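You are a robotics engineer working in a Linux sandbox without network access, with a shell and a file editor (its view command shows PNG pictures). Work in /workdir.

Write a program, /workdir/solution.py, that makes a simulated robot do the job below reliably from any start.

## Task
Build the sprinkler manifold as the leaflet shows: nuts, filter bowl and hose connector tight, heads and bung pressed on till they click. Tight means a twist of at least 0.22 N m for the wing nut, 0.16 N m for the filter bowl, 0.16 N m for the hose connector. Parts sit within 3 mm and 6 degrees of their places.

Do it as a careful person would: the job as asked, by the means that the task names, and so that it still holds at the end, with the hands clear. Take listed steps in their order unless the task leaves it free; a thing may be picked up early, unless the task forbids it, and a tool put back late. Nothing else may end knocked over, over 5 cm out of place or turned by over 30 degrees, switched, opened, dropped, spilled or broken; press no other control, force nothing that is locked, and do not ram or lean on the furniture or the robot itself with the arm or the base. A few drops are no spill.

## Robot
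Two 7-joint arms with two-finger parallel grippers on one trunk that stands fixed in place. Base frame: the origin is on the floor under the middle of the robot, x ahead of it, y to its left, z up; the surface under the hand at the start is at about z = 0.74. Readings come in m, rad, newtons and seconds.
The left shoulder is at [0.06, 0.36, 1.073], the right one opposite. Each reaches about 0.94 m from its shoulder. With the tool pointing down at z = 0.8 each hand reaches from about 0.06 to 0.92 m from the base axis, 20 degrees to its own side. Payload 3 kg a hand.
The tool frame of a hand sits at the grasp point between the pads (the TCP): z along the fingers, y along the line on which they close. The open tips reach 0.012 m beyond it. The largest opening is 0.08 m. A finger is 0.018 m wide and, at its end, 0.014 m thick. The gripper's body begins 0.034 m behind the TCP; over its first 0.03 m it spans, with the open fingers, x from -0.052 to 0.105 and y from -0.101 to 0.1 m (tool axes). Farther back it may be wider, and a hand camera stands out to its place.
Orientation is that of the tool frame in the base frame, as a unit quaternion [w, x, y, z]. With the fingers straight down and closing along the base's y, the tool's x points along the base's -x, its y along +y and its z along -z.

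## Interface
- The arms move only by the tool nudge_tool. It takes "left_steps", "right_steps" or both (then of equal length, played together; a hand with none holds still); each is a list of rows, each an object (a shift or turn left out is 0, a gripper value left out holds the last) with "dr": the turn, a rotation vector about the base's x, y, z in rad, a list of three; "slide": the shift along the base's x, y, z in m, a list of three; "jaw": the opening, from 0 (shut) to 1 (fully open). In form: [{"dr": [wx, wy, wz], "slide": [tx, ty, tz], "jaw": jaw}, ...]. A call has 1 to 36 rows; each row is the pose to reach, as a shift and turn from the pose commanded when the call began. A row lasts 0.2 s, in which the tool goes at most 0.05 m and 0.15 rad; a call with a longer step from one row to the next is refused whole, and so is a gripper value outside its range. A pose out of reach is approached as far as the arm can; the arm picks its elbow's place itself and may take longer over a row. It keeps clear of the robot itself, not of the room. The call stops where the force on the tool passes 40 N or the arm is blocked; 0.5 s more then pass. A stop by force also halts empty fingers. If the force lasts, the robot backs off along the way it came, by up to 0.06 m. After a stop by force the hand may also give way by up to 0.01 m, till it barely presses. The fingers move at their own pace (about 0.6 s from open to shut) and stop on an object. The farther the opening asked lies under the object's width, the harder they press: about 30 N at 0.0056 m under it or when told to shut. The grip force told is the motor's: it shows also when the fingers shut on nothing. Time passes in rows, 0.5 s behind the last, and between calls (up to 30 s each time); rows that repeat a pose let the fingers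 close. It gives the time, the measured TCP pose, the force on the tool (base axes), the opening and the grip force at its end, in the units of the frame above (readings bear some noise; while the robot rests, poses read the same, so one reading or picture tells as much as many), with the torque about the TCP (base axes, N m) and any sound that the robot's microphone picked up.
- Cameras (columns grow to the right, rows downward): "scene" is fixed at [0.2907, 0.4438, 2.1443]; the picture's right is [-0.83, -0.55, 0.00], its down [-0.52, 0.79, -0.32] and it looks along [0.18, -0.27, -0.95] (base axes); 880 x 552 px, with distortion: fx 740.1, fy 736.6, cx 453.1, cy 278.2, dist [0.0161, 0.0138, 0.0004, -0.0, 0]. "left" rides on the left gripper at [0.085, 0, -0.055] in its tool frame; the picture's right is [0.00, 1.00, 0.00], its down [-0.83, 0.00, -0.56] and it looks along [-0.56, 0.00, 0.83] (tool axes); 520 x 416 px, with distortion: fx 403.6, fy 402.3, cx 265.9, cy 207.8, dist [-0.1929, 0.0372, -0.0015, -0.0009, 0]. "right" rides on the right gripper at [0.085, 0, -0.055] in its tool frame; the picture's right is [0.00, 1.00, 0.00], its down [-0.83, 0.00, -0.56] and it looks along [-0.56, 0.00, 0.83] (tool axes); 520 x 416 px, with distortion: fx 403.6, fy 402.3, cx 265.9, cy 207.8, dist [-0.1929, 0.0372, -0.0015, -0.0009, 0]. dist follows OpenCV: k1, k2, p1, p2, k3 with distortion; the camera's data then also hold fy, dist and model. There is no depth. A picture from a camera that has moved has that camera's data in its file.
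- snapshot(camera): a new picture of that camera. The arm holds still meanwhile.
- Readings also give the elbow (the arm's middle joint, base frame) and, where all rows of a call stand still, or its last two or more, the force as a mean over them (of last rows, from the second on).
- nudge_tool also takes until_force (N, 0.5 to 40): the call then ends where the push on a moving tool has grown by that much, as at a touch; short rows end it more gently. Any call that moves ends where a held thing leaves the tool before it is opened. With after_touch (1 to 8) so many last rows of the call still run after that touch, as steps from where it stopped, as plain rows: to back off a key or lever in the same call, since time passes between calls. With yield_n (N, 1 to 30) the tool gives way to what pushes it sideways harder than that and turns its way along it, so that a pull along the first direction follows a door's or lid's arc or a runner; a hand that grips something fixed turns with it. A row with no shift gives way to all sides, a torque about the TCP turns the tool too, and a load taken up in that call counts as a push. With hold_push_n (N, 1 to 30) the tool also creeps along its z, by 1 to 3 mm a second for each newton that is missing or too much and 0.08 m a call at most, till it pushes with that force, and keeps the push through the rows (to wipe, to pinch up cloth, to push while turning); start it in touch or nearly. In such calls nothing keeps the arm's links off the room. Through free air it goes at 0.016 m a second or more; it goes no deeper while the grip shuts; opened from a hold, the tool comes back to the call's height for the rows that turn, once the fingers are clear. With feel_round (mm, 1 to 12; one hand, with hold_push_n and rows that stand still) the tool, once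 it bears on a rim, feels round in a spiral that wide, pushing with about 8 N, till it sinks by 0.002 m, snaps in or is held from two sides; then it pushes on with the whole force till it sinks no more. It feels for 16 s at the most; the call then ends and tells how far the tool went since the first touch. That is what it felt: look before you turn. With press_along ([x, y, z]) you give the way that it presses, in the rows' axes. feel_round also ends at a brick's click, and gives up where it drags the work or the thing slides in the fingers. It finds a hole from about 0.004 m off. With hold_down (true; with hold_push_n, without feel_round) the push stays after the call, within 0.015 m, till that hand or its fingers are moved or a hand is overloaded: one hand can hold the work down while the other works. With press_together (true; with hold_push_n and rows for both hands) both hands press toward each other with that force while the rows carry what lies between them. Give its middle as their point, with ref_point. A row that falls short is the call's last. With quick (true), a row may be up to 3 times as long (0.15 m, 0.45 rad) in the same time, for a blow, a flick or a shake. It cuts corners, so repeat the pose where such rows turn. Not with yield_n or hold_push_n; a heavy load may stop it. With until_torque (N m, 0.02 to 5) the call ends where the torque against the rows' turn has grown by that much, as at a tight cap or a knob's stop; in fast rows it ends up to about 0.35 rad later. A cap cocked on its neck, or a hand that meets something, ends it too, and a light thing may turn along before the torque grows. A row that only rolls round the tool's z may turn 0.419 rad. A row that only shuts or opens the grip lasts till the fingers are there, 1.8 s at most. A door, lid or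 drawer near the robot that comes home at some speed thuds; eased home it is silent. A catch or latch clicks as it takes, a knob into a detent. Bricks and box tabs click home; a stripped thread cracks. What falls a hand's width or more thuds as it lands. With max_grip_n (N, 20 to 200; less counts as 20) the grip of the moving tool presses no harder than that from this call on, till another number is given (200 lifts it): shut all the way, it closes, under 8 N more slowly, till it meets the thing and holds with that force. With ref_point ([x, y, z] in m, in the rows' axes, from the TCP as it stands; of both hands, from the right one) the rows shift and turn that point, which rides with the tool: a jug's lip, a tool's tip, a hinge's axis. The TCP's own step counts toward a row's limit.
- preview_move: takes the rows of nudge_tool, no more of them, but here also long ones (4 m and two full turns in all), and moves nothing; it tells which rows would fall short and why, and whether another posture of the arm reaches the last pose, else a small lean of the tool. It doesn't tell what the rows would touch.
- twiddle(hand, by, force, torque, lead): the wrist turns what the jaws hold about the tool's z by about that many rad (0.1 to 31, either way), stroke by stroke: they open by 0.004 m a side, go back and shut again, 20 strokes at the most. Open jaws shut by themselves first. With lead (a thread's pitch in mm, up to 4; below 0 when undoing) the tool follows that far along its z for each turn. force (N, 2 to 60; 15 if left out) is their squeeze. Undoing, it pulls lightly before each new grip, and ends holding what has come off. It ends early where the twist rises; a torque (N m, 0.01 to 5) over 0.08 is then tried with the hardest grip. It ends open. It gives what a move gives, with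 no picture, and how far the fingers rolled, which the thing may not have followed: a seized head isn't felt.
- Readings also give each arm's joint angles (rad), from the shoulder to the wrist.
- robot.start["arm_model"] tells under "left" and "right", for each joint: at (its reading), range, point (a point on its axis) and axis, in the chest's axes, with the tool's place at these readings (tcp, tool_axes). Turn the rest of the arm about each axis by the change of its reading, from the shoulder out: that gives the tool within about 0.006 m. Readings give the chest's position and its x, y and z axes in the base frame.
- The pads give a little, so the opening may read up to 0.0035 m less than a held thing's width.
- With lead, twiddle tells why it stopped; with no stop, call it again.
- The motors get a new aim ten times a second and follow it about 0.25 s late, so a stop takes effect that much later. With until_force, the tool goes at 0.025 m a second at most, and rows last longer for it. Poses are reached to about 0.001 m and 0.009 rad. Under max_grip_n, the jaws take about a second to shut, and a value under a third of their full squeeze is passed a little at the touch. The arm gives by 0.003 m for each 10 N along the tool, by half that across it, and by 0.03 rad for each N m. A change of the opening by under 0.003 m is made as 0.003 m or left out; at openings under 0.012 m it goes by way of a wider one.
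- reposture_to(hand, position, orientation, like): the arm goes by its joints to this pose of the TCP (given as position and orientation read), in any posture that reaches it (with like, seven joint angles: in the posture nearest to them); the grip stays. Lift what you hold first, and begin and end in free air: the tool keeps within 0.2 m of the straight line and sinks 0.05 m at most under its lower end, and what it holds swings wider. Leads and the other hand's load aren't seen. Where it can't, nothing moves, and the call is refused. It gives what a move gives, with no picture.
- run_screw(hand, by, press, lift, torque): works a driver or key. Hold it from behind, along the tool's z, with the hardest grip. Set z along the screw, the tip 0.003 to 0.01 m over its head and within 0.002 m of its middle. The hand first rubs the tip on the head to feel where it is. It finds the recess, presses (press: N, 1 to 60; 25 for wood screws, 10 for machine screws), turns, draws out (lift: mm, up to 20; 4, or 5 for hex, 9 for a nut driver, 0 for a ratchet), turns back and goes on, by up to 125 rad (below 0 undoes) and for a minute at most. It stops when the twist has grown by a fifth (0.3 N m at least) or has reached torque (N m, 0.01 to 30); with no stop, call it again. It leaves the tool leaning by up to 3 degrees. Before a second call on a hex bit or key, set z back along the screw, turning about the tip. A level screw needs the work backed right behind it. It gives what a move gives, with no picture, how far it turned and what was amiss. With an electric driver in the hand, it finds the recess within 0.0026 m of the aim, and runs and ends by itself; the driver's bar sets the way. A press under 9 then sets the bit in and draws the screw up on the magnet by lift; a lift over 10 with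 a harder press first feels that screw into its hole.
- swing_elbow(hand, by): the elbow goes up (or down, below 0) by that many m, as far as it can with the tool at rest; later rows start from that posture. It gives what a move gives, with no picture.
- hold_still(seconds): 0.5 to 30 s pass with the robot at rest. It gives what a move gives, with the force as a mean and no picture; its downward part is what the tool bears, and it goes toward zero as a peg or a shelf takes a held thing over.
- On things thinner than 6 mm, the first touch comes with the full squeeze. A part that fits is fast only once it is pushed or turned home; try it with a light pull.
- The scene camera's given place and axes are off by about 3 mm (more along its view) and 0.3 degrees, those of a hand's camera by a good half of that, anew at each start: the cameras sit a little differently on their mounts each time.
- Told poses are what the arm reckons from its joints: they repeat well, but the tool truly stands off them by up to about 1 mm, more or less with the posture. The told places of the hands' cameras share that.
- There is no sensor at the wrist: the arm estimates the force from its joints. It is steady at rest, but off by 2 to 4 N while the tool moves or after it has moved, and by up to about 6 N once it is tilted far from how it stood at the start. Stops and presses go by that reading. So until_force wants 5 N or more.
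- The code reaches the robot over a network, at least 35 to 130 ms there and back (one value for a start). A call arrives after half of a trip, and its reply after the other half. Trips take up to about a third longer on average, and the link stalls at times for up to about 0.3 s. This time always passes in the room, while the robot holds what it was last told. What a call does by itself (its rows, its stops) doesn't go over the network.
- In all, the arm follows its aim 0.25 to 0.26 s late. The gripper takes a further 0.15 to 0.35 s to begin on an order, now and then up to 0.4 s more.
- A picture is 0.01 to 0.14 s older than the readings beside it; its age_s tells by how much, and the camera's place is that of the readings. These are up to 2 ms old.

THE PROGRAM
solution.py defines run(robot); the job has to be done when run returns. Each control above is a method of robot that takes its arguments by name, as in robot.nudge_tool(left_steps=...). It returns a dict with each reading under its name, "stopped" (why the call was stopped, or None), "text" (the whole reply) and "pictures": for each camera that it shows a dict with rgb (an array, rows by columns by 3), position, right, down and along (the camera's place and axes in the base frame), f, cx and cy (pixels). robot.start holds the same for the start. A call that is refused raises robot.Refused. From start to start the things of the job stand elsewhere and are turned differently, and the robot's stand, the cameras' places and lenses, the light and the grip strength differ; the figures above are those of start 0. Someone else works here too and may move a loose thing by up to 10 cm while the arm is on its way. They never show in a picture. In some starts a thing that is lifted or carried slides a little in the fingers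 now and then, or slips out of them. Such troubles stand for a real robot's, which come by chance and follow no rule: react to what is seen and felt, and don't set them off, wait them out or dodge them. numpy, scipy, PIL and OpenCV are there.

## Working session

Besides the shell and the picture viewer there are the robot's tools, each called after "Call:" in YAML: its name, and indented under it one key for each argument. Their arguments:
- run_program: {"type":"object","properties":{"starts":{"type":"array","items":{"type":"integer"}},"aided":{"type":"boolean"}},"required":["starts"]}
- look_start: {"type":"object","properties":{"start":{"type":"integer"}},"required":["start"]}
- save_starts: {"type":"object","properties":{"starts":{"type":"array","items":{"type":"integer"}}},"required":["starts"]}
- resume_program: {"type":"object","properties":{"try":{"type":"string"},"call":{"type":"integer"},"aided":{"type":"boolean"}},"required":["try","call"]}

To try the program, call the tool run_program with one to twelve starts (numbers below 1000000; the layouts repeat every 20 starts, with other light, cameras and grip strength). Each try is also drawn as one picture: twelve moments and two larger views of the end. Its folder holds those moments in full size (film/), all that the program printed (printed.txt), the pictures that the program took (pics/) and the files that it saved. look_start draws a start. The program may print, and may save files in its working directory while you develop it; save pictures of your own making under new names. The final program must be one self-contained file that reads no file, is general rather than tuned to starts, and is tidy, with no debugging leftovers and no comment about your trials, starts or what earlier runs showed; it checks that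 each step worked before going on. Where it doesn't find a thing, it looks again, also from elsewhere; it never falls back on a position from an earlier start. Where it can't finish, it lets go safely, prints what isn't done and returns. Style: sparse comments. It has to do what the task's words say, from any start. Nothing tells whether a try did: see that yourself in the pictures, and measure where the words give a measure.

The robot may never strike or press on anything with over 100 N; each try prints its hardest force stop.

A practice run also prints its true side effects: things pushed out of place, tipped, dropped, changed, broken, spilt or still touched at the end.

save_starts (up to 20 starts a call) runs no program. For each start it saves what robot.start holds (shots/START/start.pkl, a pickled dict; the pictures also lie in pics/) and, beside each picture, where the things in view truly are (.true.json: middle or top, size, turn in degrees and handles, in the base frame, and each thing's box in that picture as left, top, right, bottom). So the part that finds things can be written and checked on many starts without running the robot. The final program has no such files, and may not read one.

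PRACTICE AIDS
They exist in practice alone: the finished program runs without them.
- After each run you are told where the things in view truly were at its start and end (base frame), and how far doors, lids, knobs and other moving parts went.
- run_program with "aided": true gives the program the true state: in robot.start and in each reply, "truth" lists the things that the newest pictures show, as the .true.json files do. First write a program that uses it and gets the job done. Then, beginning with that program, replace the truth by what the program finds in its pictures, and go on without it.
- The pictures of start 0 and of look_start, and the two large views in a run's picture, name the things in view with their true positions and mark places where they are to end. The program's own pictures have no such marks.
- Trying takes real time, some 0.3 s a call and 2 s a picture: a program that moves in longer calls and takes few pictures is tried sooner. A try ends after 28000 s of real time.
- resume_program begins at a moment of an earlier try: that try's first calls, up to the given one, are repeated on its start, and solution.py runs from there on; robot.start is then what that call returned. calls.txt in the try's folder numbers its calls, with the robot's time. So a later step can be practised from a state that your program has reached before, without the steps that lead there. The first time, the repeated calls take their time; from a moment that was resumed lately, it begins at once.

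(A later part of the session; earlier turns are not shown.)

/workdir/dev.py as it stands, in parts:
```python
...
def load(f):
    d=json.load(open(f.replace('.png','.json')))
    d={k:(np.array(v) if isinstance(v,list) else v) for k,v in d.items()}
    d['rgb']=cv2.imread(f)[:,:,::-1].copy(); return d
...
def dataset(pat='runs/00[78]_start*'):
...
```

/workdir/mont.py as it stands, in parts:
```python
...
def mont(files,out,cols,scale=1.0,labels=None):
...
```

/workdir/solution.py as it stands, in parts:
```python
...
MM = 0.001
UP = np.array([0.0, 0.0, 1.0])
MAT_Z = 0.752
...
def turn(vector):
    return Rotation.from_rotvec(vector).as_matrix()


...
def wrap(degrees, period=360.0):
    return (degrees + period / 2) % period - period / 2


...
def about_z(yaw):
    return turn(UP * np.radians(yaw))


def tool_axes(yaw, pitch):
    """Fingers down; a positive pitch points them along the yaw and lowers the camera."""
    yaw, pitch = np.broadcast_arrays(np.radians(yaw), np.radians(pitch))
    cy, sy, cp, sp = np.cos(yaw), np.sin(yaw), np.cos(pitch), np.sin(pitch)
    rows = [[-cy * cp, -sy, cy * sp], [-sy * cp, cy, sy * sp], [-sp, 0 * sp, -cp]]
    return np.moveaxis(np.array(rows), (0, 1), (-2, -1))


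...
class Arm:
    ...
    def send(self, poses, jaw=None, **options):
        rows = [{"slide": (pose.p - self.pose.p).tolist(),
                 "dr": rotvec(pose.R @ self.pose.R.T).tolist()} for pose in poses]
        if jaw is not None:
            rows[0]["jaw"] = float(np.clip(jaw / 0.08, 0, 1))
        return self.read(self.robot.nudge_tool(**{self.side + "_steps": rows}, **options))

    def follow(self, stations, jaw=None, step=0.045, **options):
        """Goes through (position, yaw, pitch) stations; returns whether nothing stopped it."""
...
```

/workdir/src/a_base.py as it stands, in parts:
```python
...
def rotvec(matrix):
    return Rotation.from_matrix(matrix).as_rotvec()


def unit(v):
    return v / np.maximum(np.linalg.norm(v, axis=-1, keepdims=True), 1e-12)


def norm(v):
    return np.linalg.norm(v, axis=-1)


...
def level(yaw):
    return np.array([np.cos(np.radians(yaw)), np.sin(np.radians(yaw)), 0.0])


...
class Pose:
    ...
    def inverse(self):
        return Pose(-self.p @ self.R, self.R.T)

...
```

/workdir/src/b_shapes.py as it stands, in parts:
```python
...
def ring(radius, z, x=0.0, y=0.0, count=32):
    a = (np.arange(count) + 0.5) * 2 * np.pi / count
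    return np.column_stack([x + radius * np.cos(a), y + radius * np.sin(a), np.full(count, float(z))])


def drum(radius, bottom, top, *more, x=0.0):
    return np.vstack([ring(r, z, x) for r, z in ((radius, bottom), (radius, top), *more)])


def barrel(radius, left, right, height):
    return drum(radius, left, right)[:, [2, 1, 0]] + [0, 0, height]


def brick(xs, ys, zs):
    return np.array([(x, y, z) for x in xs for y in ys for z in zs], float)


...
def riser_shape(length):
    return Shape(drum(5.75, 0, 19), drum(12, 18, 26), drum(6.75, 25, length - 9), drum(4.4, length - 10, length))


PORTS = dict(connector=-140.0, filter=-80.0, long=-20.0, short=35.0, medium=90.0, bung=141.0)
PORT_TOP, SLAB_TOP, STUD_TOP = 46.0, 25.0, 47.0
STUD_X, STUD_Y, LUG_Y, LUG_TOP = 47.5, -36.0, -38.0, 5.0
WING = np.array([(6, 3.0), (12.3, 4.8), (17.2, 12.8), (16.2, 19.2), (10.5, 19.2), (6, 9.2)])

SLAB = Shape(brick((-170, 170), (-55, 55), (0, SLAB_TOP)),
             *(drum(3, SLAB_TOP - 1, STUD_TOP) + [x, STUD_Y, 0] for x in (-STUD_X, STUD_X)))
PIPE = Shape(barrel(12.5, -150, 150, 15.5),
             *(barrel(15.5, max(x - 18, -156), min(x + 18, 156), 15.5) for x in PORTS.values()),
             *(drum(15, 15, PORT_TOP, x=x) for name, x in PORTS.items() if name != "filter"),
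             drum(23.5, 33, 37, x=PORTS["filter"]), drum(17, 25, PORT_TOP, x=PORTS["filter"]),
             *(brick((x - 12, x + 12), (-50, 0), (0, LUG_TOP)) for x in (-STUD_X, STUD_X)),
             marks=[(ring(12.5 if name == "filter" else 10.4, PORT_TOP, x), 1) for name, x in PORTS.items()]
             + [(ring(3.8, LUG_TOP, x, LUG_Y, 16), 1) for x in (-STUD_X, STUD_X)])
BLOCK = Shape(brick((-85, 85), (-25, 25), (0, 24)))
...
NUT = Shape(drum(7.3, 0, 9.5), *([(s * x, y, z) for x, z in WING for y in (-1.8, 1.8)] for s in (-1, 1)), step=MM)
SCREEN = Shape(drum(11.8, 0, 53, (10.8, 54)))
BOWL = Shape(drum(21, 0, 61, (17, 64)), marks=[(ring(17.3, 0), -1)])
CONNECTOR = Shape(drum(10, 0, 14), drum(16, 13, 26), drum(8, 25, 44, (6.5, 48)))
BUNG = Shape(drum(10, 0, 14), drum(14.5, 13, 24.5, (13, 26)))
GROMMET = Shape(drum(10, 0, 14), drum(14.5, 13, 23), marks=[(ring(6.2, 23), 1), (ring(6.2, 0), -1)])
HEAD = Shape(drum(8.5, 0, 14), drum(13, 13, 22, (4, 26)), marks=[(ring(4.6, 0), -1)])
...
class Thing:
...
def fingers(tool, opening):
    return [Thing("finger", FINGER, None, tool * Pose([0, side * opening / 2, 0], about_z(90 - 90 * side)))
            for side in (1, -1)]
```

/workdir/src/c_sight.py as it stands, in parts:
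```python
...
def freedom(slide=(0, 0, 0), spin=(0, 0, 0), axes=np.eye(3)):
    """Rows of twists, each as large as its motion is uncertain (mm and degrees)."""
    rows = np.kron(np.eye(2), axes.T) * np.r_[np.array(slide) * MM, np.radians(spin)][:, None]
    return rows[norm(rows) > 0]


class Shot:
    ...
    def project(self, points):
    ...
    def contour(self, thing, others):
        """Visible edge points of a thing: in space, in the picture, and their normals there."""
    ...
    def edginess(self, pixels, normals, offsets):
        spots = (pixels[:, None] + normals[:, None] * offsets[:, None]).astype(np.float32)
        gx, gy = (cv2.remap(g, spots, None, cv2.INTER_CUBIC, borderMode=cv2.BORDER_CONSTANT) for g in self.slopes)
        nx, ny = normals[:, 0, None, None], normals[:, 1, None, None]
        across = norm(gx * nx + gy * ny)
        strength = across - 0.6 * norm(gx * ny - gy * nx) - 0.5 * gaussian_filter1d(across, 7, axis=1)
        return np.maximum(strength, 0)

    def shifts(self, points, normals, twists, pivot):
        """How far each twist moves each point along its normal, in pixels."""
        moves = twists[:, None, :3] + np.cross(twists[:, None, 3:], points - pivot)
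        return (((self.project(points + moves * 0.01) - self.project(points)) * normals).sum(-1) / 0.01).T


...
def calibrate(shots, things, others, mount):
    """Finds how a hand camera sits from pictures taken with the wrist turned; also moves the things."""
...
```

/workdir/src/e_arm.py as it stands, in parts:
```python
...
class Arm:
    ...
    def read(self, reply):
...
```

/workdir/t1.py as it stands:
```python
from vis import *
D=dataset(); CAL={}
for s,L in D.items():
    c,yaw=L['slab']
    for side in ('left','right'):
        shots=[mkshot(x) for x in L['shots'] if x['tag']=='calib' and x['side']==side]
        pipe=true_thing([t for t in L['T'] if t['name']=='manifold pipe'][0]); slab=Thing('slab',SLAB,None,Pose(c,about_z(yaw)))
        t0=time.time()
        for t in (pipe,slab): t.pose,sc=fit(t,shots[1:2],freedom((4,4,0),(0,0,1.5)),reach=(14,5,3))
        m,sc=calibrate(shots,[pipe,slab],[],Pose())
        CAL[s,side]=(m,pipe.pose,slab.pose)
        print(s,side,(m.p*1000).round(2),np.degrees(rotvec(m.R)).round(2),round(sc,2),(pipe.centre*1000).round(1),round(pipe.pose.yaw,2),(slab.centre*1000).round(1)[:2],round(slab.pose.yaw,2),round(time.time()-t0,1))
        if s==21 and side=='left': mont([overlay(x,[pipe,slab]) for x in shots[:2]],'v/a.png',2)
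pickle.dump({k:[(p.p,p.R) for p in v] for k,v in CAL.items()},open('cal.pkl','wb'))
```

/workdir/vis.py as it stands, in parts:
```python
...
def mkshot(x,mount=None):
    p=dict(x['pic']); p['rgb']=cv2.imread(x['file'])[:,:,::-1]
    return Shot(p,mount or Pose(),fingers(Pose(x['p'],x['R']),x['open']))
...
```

View /workdir/start0/pics/000_scene.png

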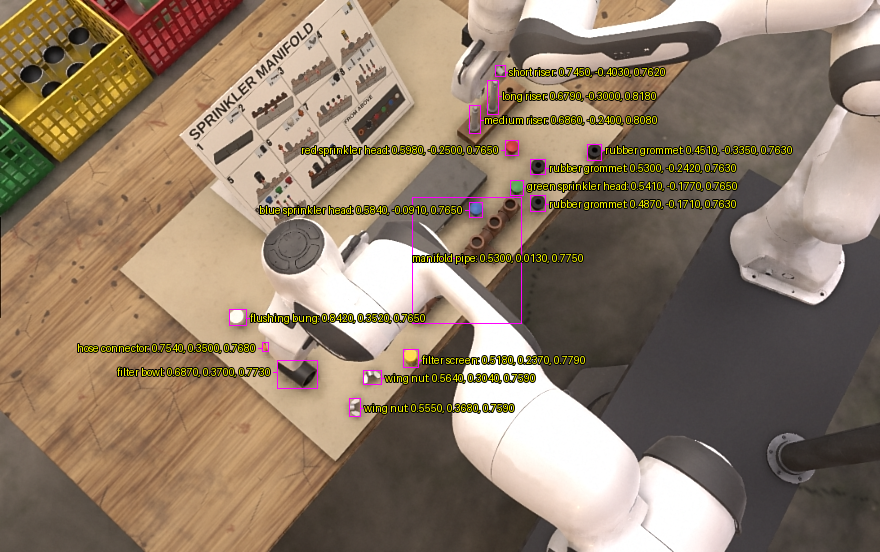

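```bash
cd /workdir && cat > /tmp/a.py <<'E'
from vis import *
D=dataset()
L=D[22]
print([ (x['tag'],x['side']) for x in L['shots']])
for t in L['T']: print(t)
ims=[cv2.imread(x['file'])[::-1,::-1].copy() for x in L['shots'] if x['tag'] in('first','survey','leaflet','studs')]
mont(ims,'v/a.png',4,0.9)
E
PYTHONPATH=. python3 /tmp/a.py
```

```text
Traceback (most recent call last):
  File "/tmp/a.py", line 1, in <module>
    from vis import *
  File "/workdir/vis.py", line 1, in <module>
    from dev import *
  File "/workdir/dev.py", line 1, in <module>
    import cv2, numpy as np, json, glob, pickle
ModuleNotFoundError: No module named 'cv2'
```

View /workdir/v/a.png

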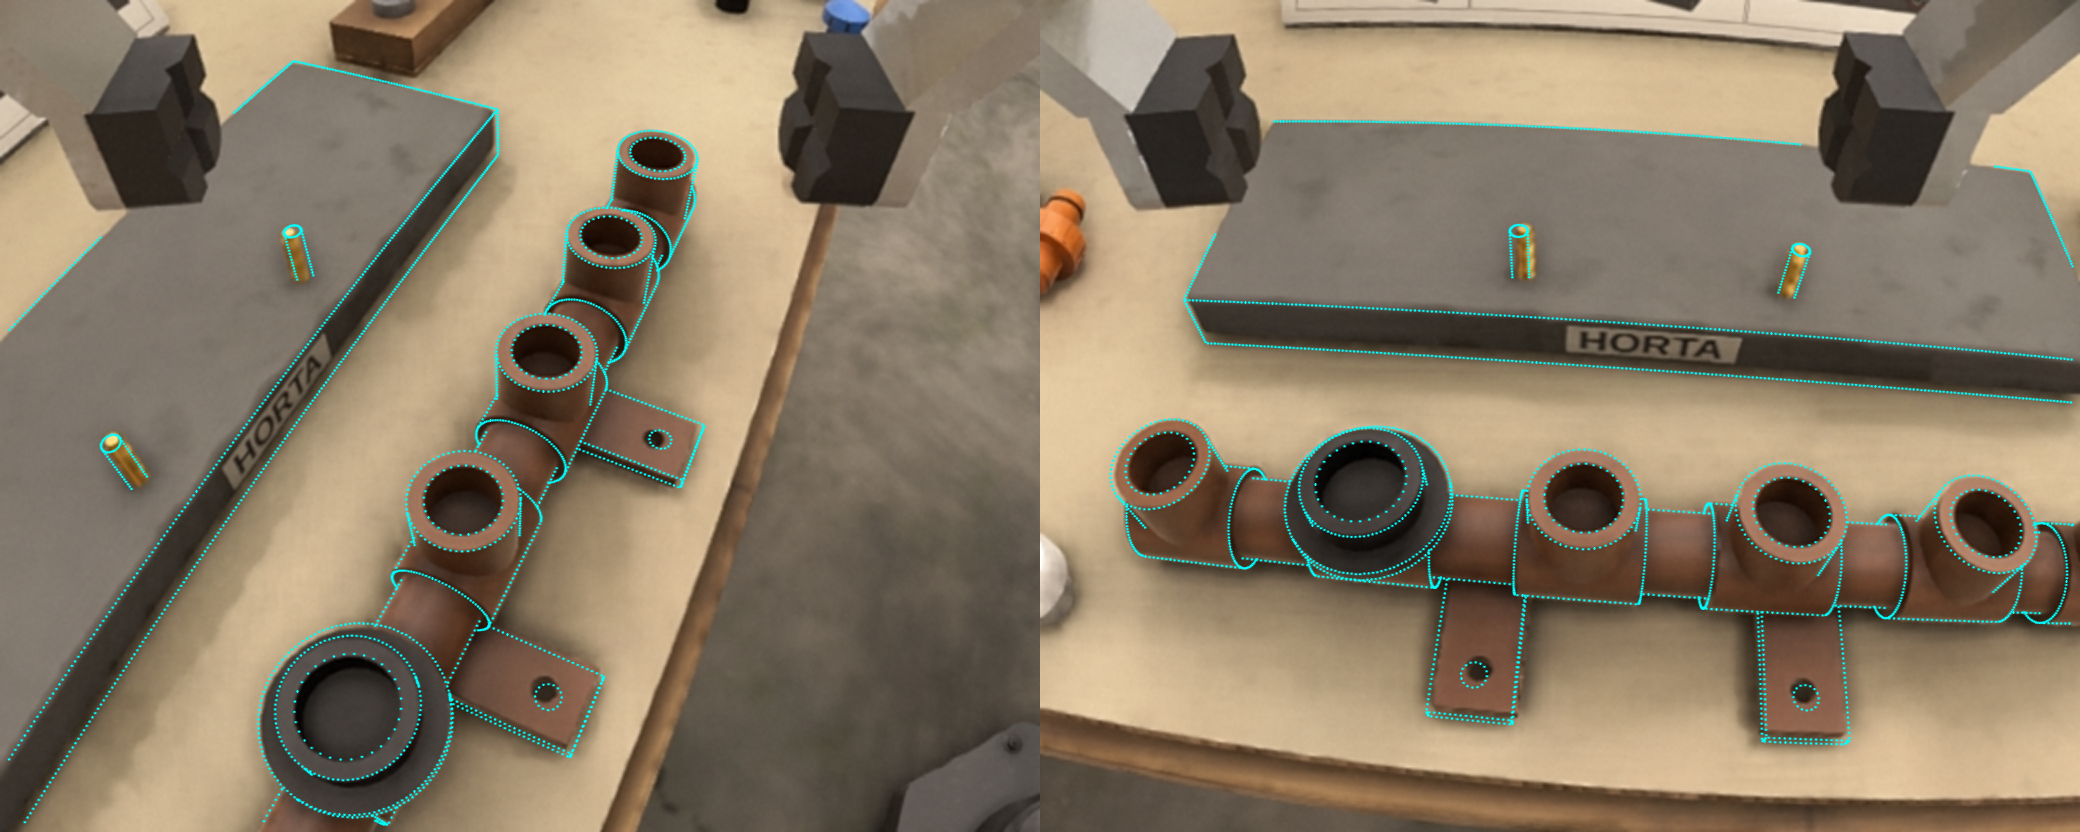

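```bash
cd /workdir && echo $PYTHONPATH && cat > py <<'E'
#!/bin/bash
cd /workdir; PYTHONPATH=/workdir:$PYTHONPATH OMP_NUM_THREADS=1 OPENBLAS_NUM_THREADS=1 exec python3 "$@"
E
chmod +x py; ./py /tmp/a.py
```

```text
[('first', 'left'), ('first', 'right'), ('survey', 'left'), ('survey', 'left'), ('survey', 'right'), ('survey', 'right'), ('calib', 'left'), ('calib', 'left'), ('calib', 'left'), ('studs', 'left'), ('leaflet', 'left'), ('wing nut', 'left'), ('filter screen', 'left'), ('hose connector', 'left'), ('wing nut', 'left'), ('flushing bung', 'left'), ('filter bowl', 'left'), ('calib', 'right'), ('calib', 'right'), ('calib', 'right'), ('rubber grommet', 'right'), ('medium riser', 'right'), ('blue sprinkler head', 'right'), ('long riser', 'right'), ('short riser', 'right'), ('green sprinkler head', 'right'), ('rubber grommet', 'right'), ('red sprinkler head', 'right'), ('rubber grommet', 'right')]
{'name': 'manifold pipe', 'centre': [0.477, 0.055, 0.775], 'size': [0.312, 0.071, 0.046], 'yaw': 93.0, 'tilt': 0, 'foot_top_z': [0.752, 0.798]}
{'name': 'rubber grommet', 'centre': [0.561, -0.08, 0.763], 'size': [0.029, 0.029, 0.023], 'yaw': 93.0, 'tilt': 0, 'foot_top_z': [0.752, 0.775]}
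{'name': 'long riser', 'centre': [0.704, -0.174, 0.818], 'size': [0.024, 0.024, 0.12], 'yaw': -85.0, 'tilt': 0, 'foot_top_z': [0.758, 0.878]}
{'name': 'rubber grommet', 'centre': [0.702, -0.297, 0.763], 'size': [0.029, 0.029, 0.023], 'yaw': -38.0, 'tilt': 0, 'foot_top_z': [0.752, 0.775]}
{'name': 'short riser', 'centre': [0.653, -0.174, 0.792], 'size': [0.024, 0.024, 0.08], 'yaw': 69.0, 'tilt': 0, 'foot_top_z': [0.752, 0.832]}
{'name': 'rubber grommet', 'centre': [0.504, -0.322, 0.763], 'size': [0.029, 0.029, 0.023], 'yaw': -56.0, 'tilt': 0, 'foot_top_z': [0.752, 0.775]}
{'name': 'medium riser', 'centre': [0.699, -0.115, 0.808], 'size': [0.024, 0.024, 0.1], 'yaw': -85.0, 'tilt': 0, 'foot_top_z': [0.758, 0.858]}
{'name': 'filter screen', 'centre': [0.443, 0.311, 0.779], 'size': [0.024, 0.024, 0.054], 'yaw': 134.0, 'tilt': 0, 'foot_top_z': [0.752, 0.806]}
{'name': 'wing nut', 'centre': [0.55, 0.091, 0.759], 'size': [0.034, 0.015, 0.019], 'yaw': -51.0, 'tilt': 90, 'foot_top_z': [0.752, 0.767]}
{'name': 'wing nut', 'centre': [0.551, 0.377, 0.759], 'size': [0.034, 0.015, 0.019], 'yaw': -63.0, 'tilt': 90, 'foot_top_z': [0.752, 0.767]}
{'name': 'red sprinkler head', 'centre': [0.624, -0.315, 0.765], 'size': [0.026, 0.026, 0.026], 'yaw': -86.0, 'tilt': 0, 'foot_top_z': [0.752, 0.778]}
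{'name': 'green sprinkler head', 'centre': [0.55, -0.272, 0.765], 'size': [0.026, 0.026, 0.026], 'yaw': 177.0, 'tilt': 0, 'foot_top_z': [0.752, 0.778]}
{'name': 'blue sprinkler head', 'centre': [0.604, -0.123, 0.765], 'size': [0.026, 0.026, 0.026], 'yaw': -85.0, 'tilt': 0, 'foot_top_z': [0.752, 0.778]}
{'name': 'filter bowl', 'centre': [0.726, 0.503, 0.773], 'size': [0.043, 0.043, 0.064], 'yaw': 41.0, 'tilt': 90, 'foot_top_z': [0.752, 0.795]}
{'name': 'hose connector', 'centre': [0.621, 0.368, 0.768], 'size': [0.032, 0.032, 0.048], 'yaw': -128.0, 'tilt': 90, 'foot_top_z': [0.752, 0.784]}
{'name': 'flushing bung', 'centre': [0.535, 0.472, 0.765], 'size': [0.029, 0.029, 0.026], 'yaw': 100.0, 'tilt': 0, 'foot_top_z': [0.752, 0.778]}
{'name': 'mounting slab', 'centre': [0.643, 0.116, 0.775], 'size': [0.34, 0.11, 0.047], 'yaw': -85.0, 'tilt': 0, 'foot_top_z': [0.752, 0.799]}
{'name': 'riser block', 'centre': [0.704, -0.174, 0.764], 'size': [0.17, 0.05, 0.024], 'yaw': -85.0, 'tilt': 0, 'foot_top_z': [0.752, 0.776]}
```

View /workdir/v/a.png

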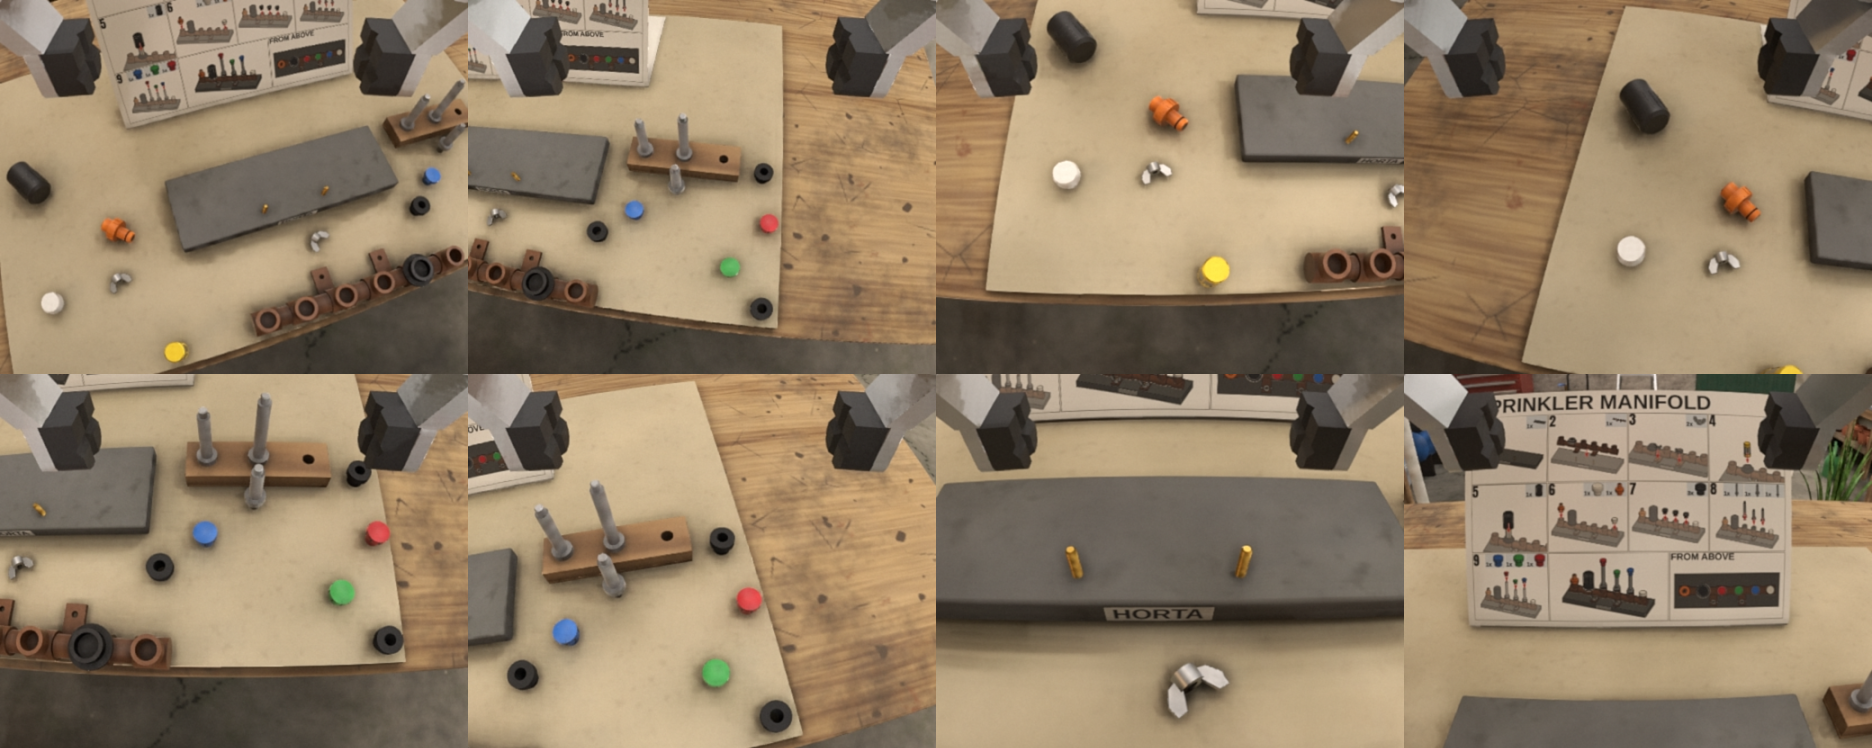

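```bash
cd /workdir && cat > t2.py <<'E'
from vis import *
D=dataset(); CAL=pickle.load(open('cal.pkl','rb'))
X,Y,Zz=np.eye(3)
def fields(name,P):
    P=P*1000; x,y,z=P.T; F={}
    def put(k,sel,v): F[k]=np.where(sel[:,None],np.broadcast_to(v,P.shape),0)
    if name=='pipe':
        for n,c in PORTS.items():
            d=P-[c,0,0]; d[:,2]=0; r=norm(d)
            sel=(r<24)&(z>31.5)
            put('x_'+n,sel,X)
            if n=='filter':
                put('f_bore',sel&(r<13.5),unit(d)); put('f_r',sel&(r>13.5)&(r<18),unit(d)); put('fl_r',sel&(r>18),unit(d))
                put('f_top',sel&(z>45.5),Zz); put('fl_top',sel&(r>18)&(z>36.5),Zz); put('fl_bot',sel&(r>18)&(z<33.5),Zz)
            else:
                for k,s,v in (('bore',sel&(r<11.5),unit(d)),('port_r',sel&(r>11.5)&(r<16),unit(d))):
                    F[k]=F.get(k,0)+np.where(s[:,None],v,0)
        put('port_y',z>31.5,Y)
        d=P-[0,0,15.5]; d[:,0]=0; r=norm(d); body=(z<31.4)&(y>-16)
        put('tee_r',body&(np.abs(r-15.5)<.3),unit(d)); put('pipe_r',body&(np.abs(r-12.5)<.3),unit(d)); put('axis_z',body,Zz)
        for k,c in (('L',-STUD_X),('R',STUD_X)):
            d=P-[c,LUG_Y,0]; d[:,2]=0; r=norm(d); sel=r<4.5
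            put('hole_x'+k,sel,X); put('hole_y'+k,sel,Y); put('hole_r'+k,sel,unit(d))
        lug=y<-17
        put('lug_top',lug&(z>2),Zz); put('lug_end',y<LUG_END+.1,Y)
    else:
        for k,c in (('L',-STUD_X),('R',STUD_X)):
            d=P-[c,STUD_Y,0]; d[:,2]=0; r=norm(d); sel=r<4.5
            put('stud_x'+k,sel,X); put('stud_y'+k,sel,Y); put('stud_r'+k,sel,unit(d))
        put('stud_top',z>STUD_TOP-.1,Zz)
        put('slab_top',(np.abs(z-SLAB_TOP)<.1)&((np.abs(x)>160)|(np.abs(y)>50)),Zz)
        put('slab_len',(z>10)&(np.abs(x)>169.5),X*np.sign(x)[:,None]); put('slab_w',(z>10)&(np.abs(y)>54.5),Y*np.sign(y)[:,None])
    return F
LUG_END=PIPE.corners[:,1].min()*1000
names=[('pipe',k) for k in fields('pipe',PIPE.edges[:,0])]+[('slab',k) for k in fields('slab',SLAB.edges[:,0])]
lens=freedom((1.7,1.7,2.2),(.17,.17,.17)); loose=freedom((5,5,0),(0,0,2))
data=[]
for s,L in D.items():
  for side in ('left','right'):
    m,pp,sp=[Pose(*v) for v in CAL[s,side]]
    things=[Thing('pipe',PIPE,None,pp),Thing('slab',SLAB,None,sp)]
    offs=np.arange(-4,4.1,.5); S=[];Js=[]
    for x in L['shots']:
      if x['side']==side and x['tag'] in('calib','studs','survey'):
        shot=mkshot(x,m)
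        for k,t in enumerate(things):
            P,px,n=shot.contour(t,[things[1-k]])
            if not len(P): continue
            J=np.zeros((len(P),12+len(names)),np.float32)
            J[:,:6]=-shot.shifts(P,n,lens@np.kron(np.eye(2),shot.told.R.T),shot.told.p)
            J[:,6+3*k:9+3*k]=shot.shifts(P,n,loose,t.centre)
            for key,f in fields(t.name,t.pose.inverse()(P)).items():
                J[:,12+names.index((t.name,key))]=((shot.project(P+f@t.pose.R.T*1e-5)-px)*n).sum(1)*100
            S.append(shot.edginess(px,n,offs)); Js.append(J)
    data.append([np.vstack(S),np.vstack(Js),np.r_[np.r_[m.p,rotvec(m.R)]/np.diag(lens),np.zeros(6)],np.zeros(12)])
g=np.zeros(len(names))
for w in (2,2,1.6,1.6,1.3,1.3,1.1,1,1,.9,.9,.8,.8,.8,.8,.8,.8,.8):
    H=np.eye(len(g))*0.25; b=np.zeros(len(g)); keep=[]
    for S,J,before,st in data:
        peak=S/(S.max(1,keepdims=True)+.12)
        W=peak**2*np.exp(-.5*((offs-(J@np.r_[st,g])[:,None])/w)**2); T=W.sum(1)+1e-9; tr=T/(T+.5)/16
        A=(J.T*tr)@J; r=(J.T*tr)@(W@offs/T); A[:12,:12]+=np.eye(12); r[:12]-=before
        Ai=np.linalg.inv(A[:12,:12]); H+=A[12:,12:]-A[12:,:12]@Ai@A[:12,12:]; b+=r[12:]-A[12:,:12]@Ai@r[:12]; keep.append((Ai,A[:12,12:],r[:12]))
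    g=np.linalg.solve(H,b)
    for d,(Ai,B,r) in zip(data,keep): d[3]=Ai@(r-B@g)
print(' '.join('%s %.2f(%.2f)'%(k[1],v,e) for k,v,e in zip(names,g,np.sqrt(np.diag(np.linalg.inv(H))))))
M=np.array([(d[2]+d[3])[:6]*np.diag(lens) for d in data]); M[:,:3]*=1000; M[:,3:]*=57.3
print(M.mean(0).round(2),M.std(0).round(2))
E
time ./py t2.py
```

```text
x_connector 1.07(0.08) bore -0.13(0.03) port_r -0.46(0.02) x_filter -0.82(0.04) f_bore -0.19(0.05) f_r -0.39(0.03) fl_r -0.46(0.03) f_top -0.06(0.09) fl_top -1.07(0.10) fl_bot 2.13(0.16) x_long -0.71(0.04) x_short -0.64(0.04) x_medium -0.53(0.05) x_bung -1.38(0.08) port_y 0.07(0.03) tee_r -0.05(0.02) pipe_r -0.05(0.04) axis_z 0.33(0.06) hole_xL 0.44(0.13) hole_yL 1.89(0.13) hole_rL -0.35(0.09) hole_xR -1.73(0.13) hole_yR 1.84(0.13) hole_rR -0.39(0.09) lug_top -0.51(0.09) lug_end 1.69(0.06) stud_xL 1.23(0.08) stud_yL 0.36(0.11) stud_rL -0.49(0.04) stud_xR -1.27(0.08) stud_yR 0.39(0.11) stud_rR -0.47(0.04) stud_top 0.06(0.12) slab_top -1.40(0.05) slab_len -0.21(0.06) slab_w -0.27(0.03)
[ 0.67 -0.12 -0.22  0.04  0.06 -0.  ] [1.12 1.41 2.2  0.09 0.12 0.12]
real	0m16.501s
user	0m16.078s
sys	0m0.296s
```

```bash
cd /workdir && python3 - <<'E'
import re
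s=open('src/b_shapes.py').read()
s=s.replace("PORTS = dict(connector=-140.0, filter=-80.0, long=-20.0, short=35.0, medium=90.0, bung=141.0)","PORTS = dict(connector=-138.0, filter=-80.0, long=-20.0, short=35.0, medium=90.0, bung=140.0)")
s=s.replace("46.0, 25.0, 47.0","46.0, 23.8, 47.0").replace("47.5, -36.0, -38.0, 5.0","46.3, -36.0, -36.0, 4.3")
s=s.replace("drum(3, SLAB_TOP - 1","drum(2.7, SLAB_TOP - 1").replace("drum(15, 15, PORT_TOP","drum(14.6, 15, PORT_TOP")
s=s.replace("drum(23.5, 33, 37,","drum(23, 33, 36,").replace("drum(17, 25, PORT_TOP","drum(16.7, 25, PORT_TOP").replace("(-50, 0), (0, LUG_TOP)","(-48, 0), (0, LUG_TOP)")
s=s.replace('12.5 if name == "filter" else 10.4','12.3 if name == "filter" else 10.3').replace("ring(3.8, LUG_TOP","ring(3.5, LUG_TOP")
open('src/b_shapes.py','w').write(s)
E
./py t1.py | tail -4; ./py t2.py
```

```text
37 left [ 0.91 -0.2  -1.98] [-0.08  0.02  0.03] 0.63 [671.1 -70.8 775. ] -95.41 [817.9 -84.7] -95.38 1.5
37 right [0.5  1.89 0.3 ] [-0.08 -0.09 -0.1 ] 0.64 [671.2 -70.5 775. ] -95.46 [818.  -84.3] -95.5 1.4
38 left [ 0.22 -4.43  4.21] [-0.02 -0.04 -0.05] 0.66 [574.8 126.9 775. ] 95.87 [722.1 108.3] -87.78 1.4
38 right [ 2.4   1.78 -0.09] [ 0.03  0.09 -0.  ] 0.65 [574.5 126.9 775. ] 95.55 [721.9 107.7] -88.17 1.4
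x_connector -0.36(0.08) bore -0.04(0.03) port_r -0.08(0.02) x_filter -0.31(0.04) f_bore -0.00(0.05) f_r -0.13(0.03) fl_r -0.02(0.03) f_top -0.03(0.08) fl_top 0.00(2.00) fl_bot 2.42(0.16) x_long -0.30(0.04) x_short -0.31(0.04) x_medium -0.31(0.05) x_bung -0.26(0.08) port_y 0.14(0.02) tee_r -0.08(0.02) pipe_r -0.08(0.04) axis_z 0.89(0.06) hole_xL -0.08(0.12) hole_yL 0.09(0.12) hole_rL 0.11(0.08) hole_xR -0.49(0.12) hole_yR 0.13(0.12) hole_rR 0.10(0.09) lug_top 1.05(0.09) lug_end 0.08(0.06) stud_xL 0.20(0.08) stud_yL 0.32(0.10) stud_rL -0.28(0.04) stud_xR -0.25(0.07) stud_yR 0.39(0.10) stud_rR -0.29(0.04) stud_top -0.13(0.11) slab_top -0.37(0.05) slab_len -0.29(0.06) slab_w -0.28(0.03)
[ 0.65 -0.19  0.11  0.04  0.07 -0.  ] [1.12 1.42 2.2  0.09 0.11 0.12]
```

View /workdir/v/a.png

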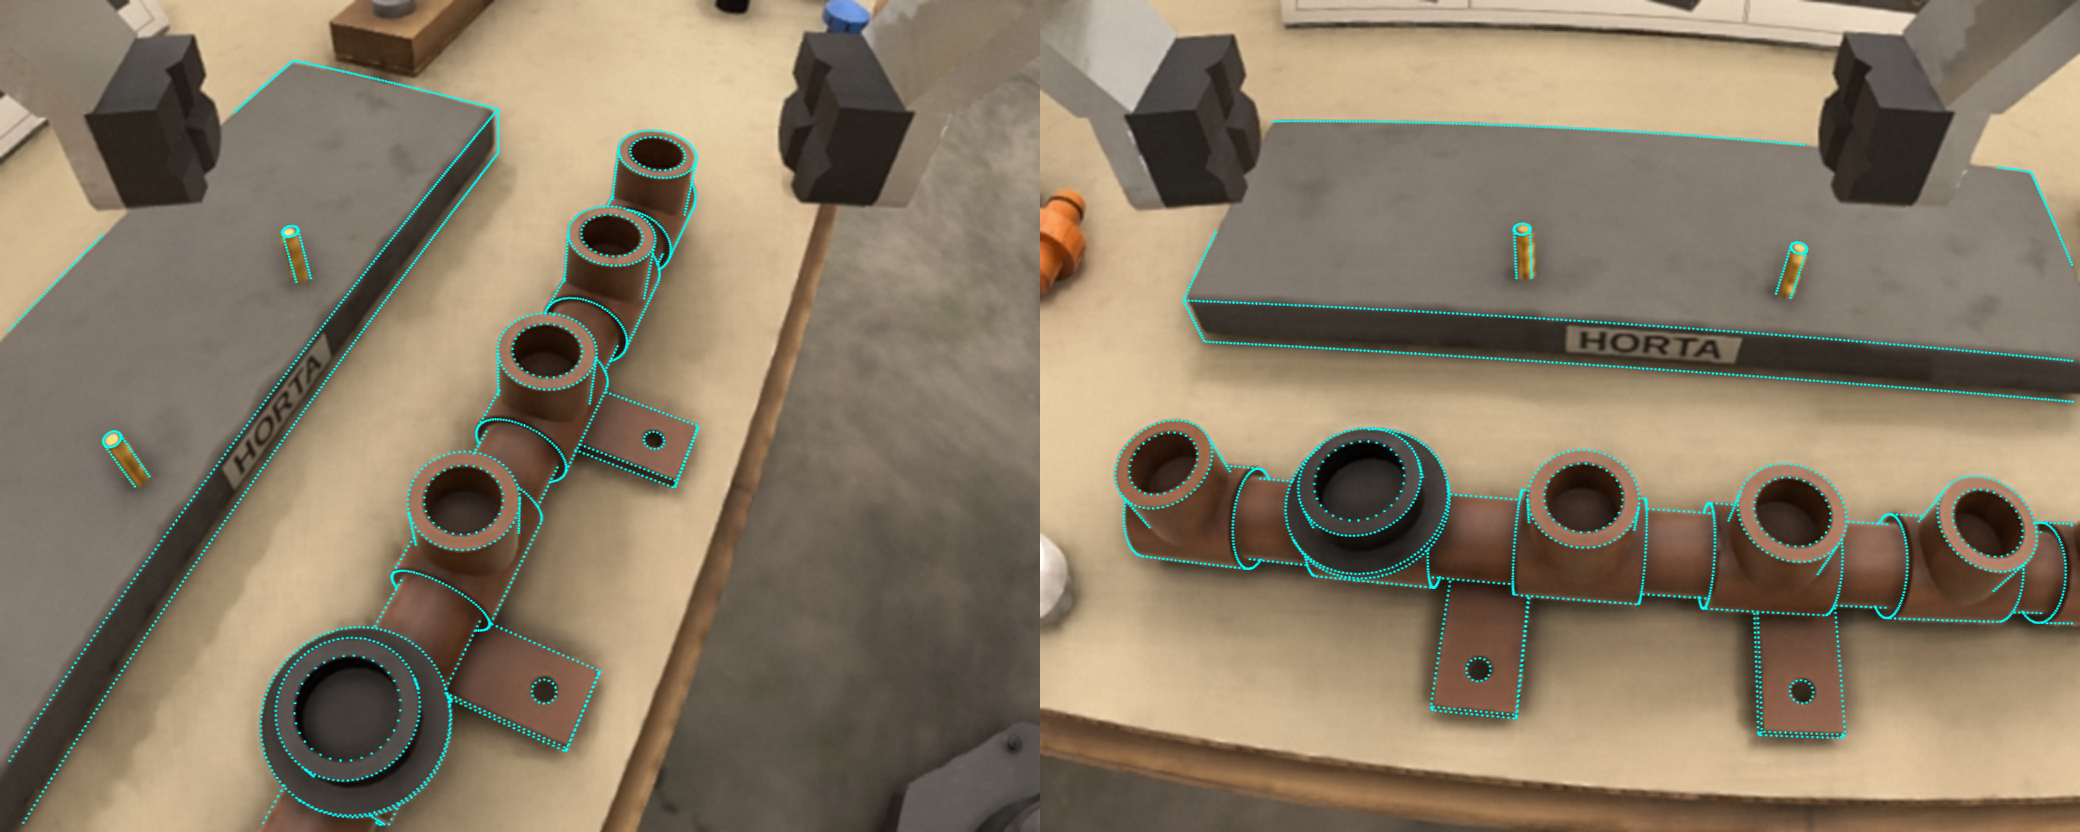

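```bash
cd /workdir && python3 - <<'E'
s=open('src/b_shapes.py').read()
s=s.replace("46.0, 23.8, 47.0","46.0, 23.6, 47.0").replace("46.3, -36.0, -36.0, 4.3","46.0, -36.0, -36.0, 5.0")
s=s.replace("drum(2.7, SLAB_TOP - 1","drum(2.5, SLAB_TOP - 1").replace("drum(14.6, 15, PORT_TOP","drum(14.5, 15, PORT_TOP")
s=s.replace("drum(23, 33, 36,","drum(23, 31, 35.6,").replace("drum(16.7, 25","drum(16.6, 25").replace("ring(3.5, LUG_TOP","ring(3.6, LUG_TOP")
s=s.replace("barrel(12.5, -150, 150, 15.5)","barrel(12.5, -150, 150, 16)").replace("barrel(15.5, max(x - 18, -156), min(x + 18, 156), 15.5)","barrel(15.5, x - 17.5, x + 17.5, 16)")
s=s.replace("brick((-170, 170), (-55, 55)","brick((-169.7, 169.7), (-54.7, 54.7)")
open('src/b_shapes.py','w').write(s)
E
./py t1.py | tail -2; ./py t2.py
cat > build.sh <<'E'
#!/bin/bash
cd /workdir; cat src/*.py "$@" > solution.py
E
chmod +x build.sh
cat > x0.py <<'E'


import pickle, os
SH={'manifold pipe':PIPE,'wing nut':NUT,'filter screen':SCREEN,'filter bowl':BOWL,'hose connector':CONNECTOR,'flushing bung':BUNG,'rubber grommet':GROMMET,'long riser':riser_shape(120),'medium riser':riser_shape(100),'short riser':riser_shape(80),'red sprinkler head':HEAD,'green sprinkler head':HEAD,'blue sprinkler head':HEAD,'mounting slab':SLAB,'riser block':BLOCK}
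def true_thing(t,flip=0):
    s=SH[t['name']]
    if t['name']=='wing nut' or t['tilt'] in (0,180): R=about_z(t['yaw'])@turn([np.radians(t['tilt']),0,0])
    else: R=about_z(t['yaw']+flip)@turn([0,np.radians(t['tilt']),0])
    return Thing(t['name'],s,None,Pose(np.array(t['centre'])-R@s.middle,R))
TR={}
def snap(a):
    o=a.robot.snapshot(camera=a.side)
    TR['now']=o.get('truth',[])
    return Shot(o['pictures'][a.side],a.mount,fingers(a.pose,a.opening))
def tr(name): return [t for t in TR['now'] if t['name']==name]
def P(*a): print(*[np.round(x,2) if isinstance(x,(np.ndarray,float)) else x for x in a])
def st(a,tag): P(tag,'t',a.reply['t'],'p',(a.pose.p-[0,0,MAT_Z])*1000,'y/p',float(a.yaw),float(a.pitch),'o',a.opening*1000,'F',a.force,'T',a.torque,a.reply['stopped'] or '')
def go(a,p,yaw=None,pitch=None,**k):
    ok=a.follow([(p,a.yaw if yaw is None else yaw,a.pitch if pitch is None else pitch)],**k)
    return ok
def exact(a,p,yaw,pitch):
    for i in range(4):
        go(a,p,yaw,pitch)
        if norm(a.pose.p-p)<0.00015 and abs(a.yaw-yaw)<.15 and abs(a.pitch-pitch)<.15: break
    P('  exact',i,(a.pose.p-p)*1000,float(a.yaw-yaw),float(a.pitch-pitch))
def jaw(a,o,**k): return a.send([a.pose],o,**k)
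def pp(t): return np.r_[(t.pose.p-[0,0,MAT_Z])*1000,t.pose.yaw,np.degrees(np.arcsin(t.pose.R[2,:2]))]
def save(A,**k):
    pickle.dump(dict(start=A['start'],mount={s:(A[s].mount.p,A[s].mount.R) for s in('left','right')},yaw={s:A[s].yaw for s in('left','right')},poses={n:(p.p,p.R) for n,p in k.items()}),open('state.pkl','wb'))
def begin(robot,f=None):
    if f is None:
        A={s:Arm(robot,s) for s in('left','right')}; A['start']={k:v for k,v in robot.start.items() if k!='pictures'}; return A,{}
    S=pickle.load(open(f,'rb')); now=robot.start; robot.start=S['start']
    A={s:Arm(robot,s) for s in('left','right')}; A['start']=S['start']
    for s in('left','right'):
        A[s].mount=Pose(*S['mount'][s]); A[s].yaw=S['yaw'][s]; A[s].read(robot.hold_still(seconds=0.5))
    return A,{n:Pose(*p) for n,p in S['poses'].items()}
E
cat > x1.py <<'E'
def run(robot):
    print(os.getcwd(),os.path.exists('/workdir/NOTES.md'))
    A,_=begin(robot); a=A['left']
    go(a,[0.55,0.15,1.05],0,-5); snap(a)
    pipe=true_thing(tr('manifold pipe')[0]); slab=true_thing(tr('mounting slab')[0])
    for a in (A['right'],A['left']):
        if a.side=='right': go(A['left'],[0.5,0.45,1.1],0,0)
        shots=[]
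        for yaw in (-70,70,0): go(a,pipe.centre+[0,0.03*a.sign,0.15],yaw*a.sign,0); shots.append(snap(a))
        for t in (pipe,slab): t.pose,sc=fit(t,shots[2:],freedom((4,4,0),(0,0,1.5)),reach=(14,5,3))
        a.mount,sc=calibrate(shots,[pipe,slab],[],Pose()); P(sc,a.mount.p*1000,pp(pipe),pp(slab))
        if a.side=='right': go(a,[0.5,-0.45,1.1],0,0)
    g=pipe.pose(np.array([-20,0,45])*MM); yaw=pipe.pose.yaw+90
    go(a,g+UP*0.05,yaw,0,jaw=0.038); exact(a,g+UP*0.05,yaw,0)
    pipe.pose,sc=fit(pipe,[snap(a)],freedom((2,2,0),(0,0,1))); P('pipe',sc,pp(pipe))
    g=pipe.pose(np.array([-20,0,45])*MM)
    exact(a,g,yaw,0); st(a,'down')
    jaw(a,0,max_grip_n=60); st(a,'grip'); print(a.reply['text'])
    rel=a.pose.inverse()*pipe.pose
    def inhand():
        nonlocal rel
        pipe.pose=a.pose*rel; s=snap(a)
        pipe.pose,sc=fit(pipe,[s],freedom((2,2,2),(2,2,1))); rel=a.pose.inverse()*pipe.pose; P('inhand',sc,pp(pipe),rel.p*1000); return s
    inhand()
    go(a,g+UP*0.07); st(a,'up'); inhand()
    goal=slab.pose*Pose([0,0,SLAB_TOP*MM]); yaw=slab.pose.yaw+90
    holes=np.array([0,LUG_Y*MM,0])
    def target(h):
        R=tool_axes(yaw,0); return goal(holes)+UP*h-R@rel(holes)
    exact(a,target(0.035),yaw,0); s=inhand()
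    slab.pose,sc=fit(slab,[s],freedom((1,1,0),(0,0,.5)),[pipe]); P('slab',sc,pp(slab)); goal=slab.pose*Pose([0,0,SLAB_TOP*MM])
    yaw=a.yaw+wrap(slab.pose.yaw-pipe.pose.yaw)
    exact(a,target(0.028),yaw,0); inhand()
    go(a,target(-0.005),step=0.003,until_force=8); st(a,'lowered'); print(a.reply['text']); inhand()
    jaw(a,0.04); go(a,a.pose.p+UP*0.06); s=snap(a)
    pipe.pose,sc=fit(pipe,[s],freedom((2,2,2),(0,0,1))); P('pipe',sc,pp(pipe)); print(TR['now'])
    save(A,pipe=pipe.pose,slab=slab.pose)
E
./build.sh x0.py x1.py
```

```text
38 left [ 0.21 -4.27  4.46] [ 0.04 -0.04 -0.05] 0.72 [574.7 127.9 775. ] 95.88 [721.8 108.4] -87.79 1.3
38 right [2.34 1.9  0.22] [0.07 0.09 0.01] 0.69 [574.4 127.8 775. ] 95.55 [721.6 107.7] -88.17 1.3
x_connector -0.11(0.08) bore -0.04(0.03) port_r 0.02(0.02) x_filter -0.08(0.04) f_bore -0.00(0.05) f_r -0.02(0.03) fl_r -0.00(0.03) f_top -0.06(0.08) fl_top 0.00(2.00) fl_bot 0.00(2.00) x_long -0.04(0.04) x_short -0.04(0.04) x_medium -0.01(0.05) x_bung 0.07(0.08) port_y 0.10(0.02) tee_r -0.07(0.02) pipe_r -0.05(0.04) axis_z 0.43(0.06) hole_xL -0.03(0.12) hole_yL 0.07(0.12) hole_rL 0.02(0.08) hole_xR -0.00(0.12) hole_yR 0.09(0.12) hole_rR 0.01(0.08) lug_top 0.90(0.09) lug_end 0.08(0.06) stud_xL -0.06(0.08) stud_yL 0.45(0.10) stud_rL -0.09(0.04) stud_xR 0.02(0.07) stud_yR 0.53(0.10) stud_rR -0.09(0.04) stud_top -0.04(0.11) slab_top 0.07(0.05) slab_len -0.09(0.06) slab_w -0.03(0.03)
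[ 0.69 -0.24  0.05  0.02  0.06 -0.01] [1.13 1.42 2.2  0.09 0.12 0.12]
```

Call:
run_program:
  starts: [3]
  aided: true

```text
start 3: the program crashed; ended at 1 s after 2 calls; force stops 0; side effects: none; picture: runs/009_start3/film.png
truly, at the start (base frame, m): manifold pipe middle [0.5, 0.001, 0.775], turned -95.0 degrees; rubber grommet middle [0.45, -0.403, 0.763], turned -4.0 degrees; long riser middle [0.655, -0.308, 0.818], turned -95.0 degrees; rubber grommet middle [0.427, -0.283, 0.763], turned -141.0 degrees; short riser middle [0.609, -0.33, 0.792], turned -18.0 degrees; rubber grommet middle [0.519, -0.45, 0.763], turned -9.0 degrees; medium riser middle [0.661, -0.249, 0.808], turned -95.0 degrees; filter screen middle [0.604, 0.317, 0.779], turned 92.0 degrees; wing nut middle [0.568, 0.244, 0.759], turned -169.0 degrees; wing nut middle [0.484, 0.299, 0.759], turned 69.0 degrees; red sprinkler head middle [0.595, -0.376, 0.765], turned 173.0 degrees; green sprinkler head middle [0.423, -0.357, 0.765], turned -102.0 degrees; blue sprinkler head middle [0.701, -0.443, 0.765], turned -123.0 degrees; filter bowl middle [0.698, 0.404, 0.773], turned -138.0 degrees; hose connector middle [0.527, 0.364, 0.768], turned 47.0 degrees; flushing bung middle [0.538, 0.202, 0.765], turned -119.0 degrees
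truly, at the end (base frame, m): manifold pipe middle [0.5, 0.001, 0.775], turned -95.0 degrees; rubber grommet middle [0.45, -0.403, 0.763], turned -4.0 degrees; long riser middle [0.655, -0.308, 0.818], turned -95.0 degrees; rubber grommet middle [0.427, -0.283, 0.763], turned -141.0 degrees; short riser middle [0.609, -0.33, 0.792], turned -18.0 degrees; rubber grommet middle [0.519, -0.45, 0.763], turned -9.0 degrees; medium riser middle [0.661, -0.249, 0.808], turned -95.0 degrees; filter screen middle [0.604, 0.317, 0.779], turned 92.0 degrees; wing nut middle [0.568, 0.244, 0.759], turned -169.0 degrees; wing nut middle [0.484, 0.299, 0.759], turned 69.0 degrees; red sprinkler head middle [0.595, -0.376, 0.765], turned 173.0 degrees; green sprinkler head middle [0.423, -0.357, 0.765], turned -102.0 degrees; blue sprinkler head middle [0.701, -0.443, 0.765], turned -123.0 degrees; filter bowl middle [0.698, 0.404, 0.773], turned -138.0 degrees; hose connector middle [0.527, 0.364, 0.768], turned 47.0 degrees; flushing bung middle [0.538, 0.202, 0.765], turned -119.0 degrees
/workdir/runs/009_start3 True
Traceback (most recent call last):
  File "solution.py", line 500, in run
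    pipe=true_thing(tr('manifold pipe')[0]); slab=true_thing(tr('mounting slab')[0])
                                                             ~~~~~~~~~~~~~~~~~~~^^^
IndexError: list index out of range
```

```bash
cd /workdir && sed -i 's/46.0, -36.0, -36.0, 5.0/46.0, -35.7, -36.0, 6.0/' src/b_shapes.py && python3 - <<'E'
s=open('x1.py').read()
s=s.replace("slab=true_thing(tr('mounting slab')[0])","r=[t for t in robot.start['truth'] if t['name']=='long riser'][0]; c=np.array(r['centre'])-0.293*level(r['yaw'])-0.033*level(r['yaw']+90); c[2]=MAT_Z; slab=Thing('slab',SLAB,None,Pose(c,about_z(r['yaw'])))")
s=s.replace("; print(TR['now'])","")
open('x1.py','w').write(s)
E
./build.sh x0.py x1.py
```

```text
(no output)
```

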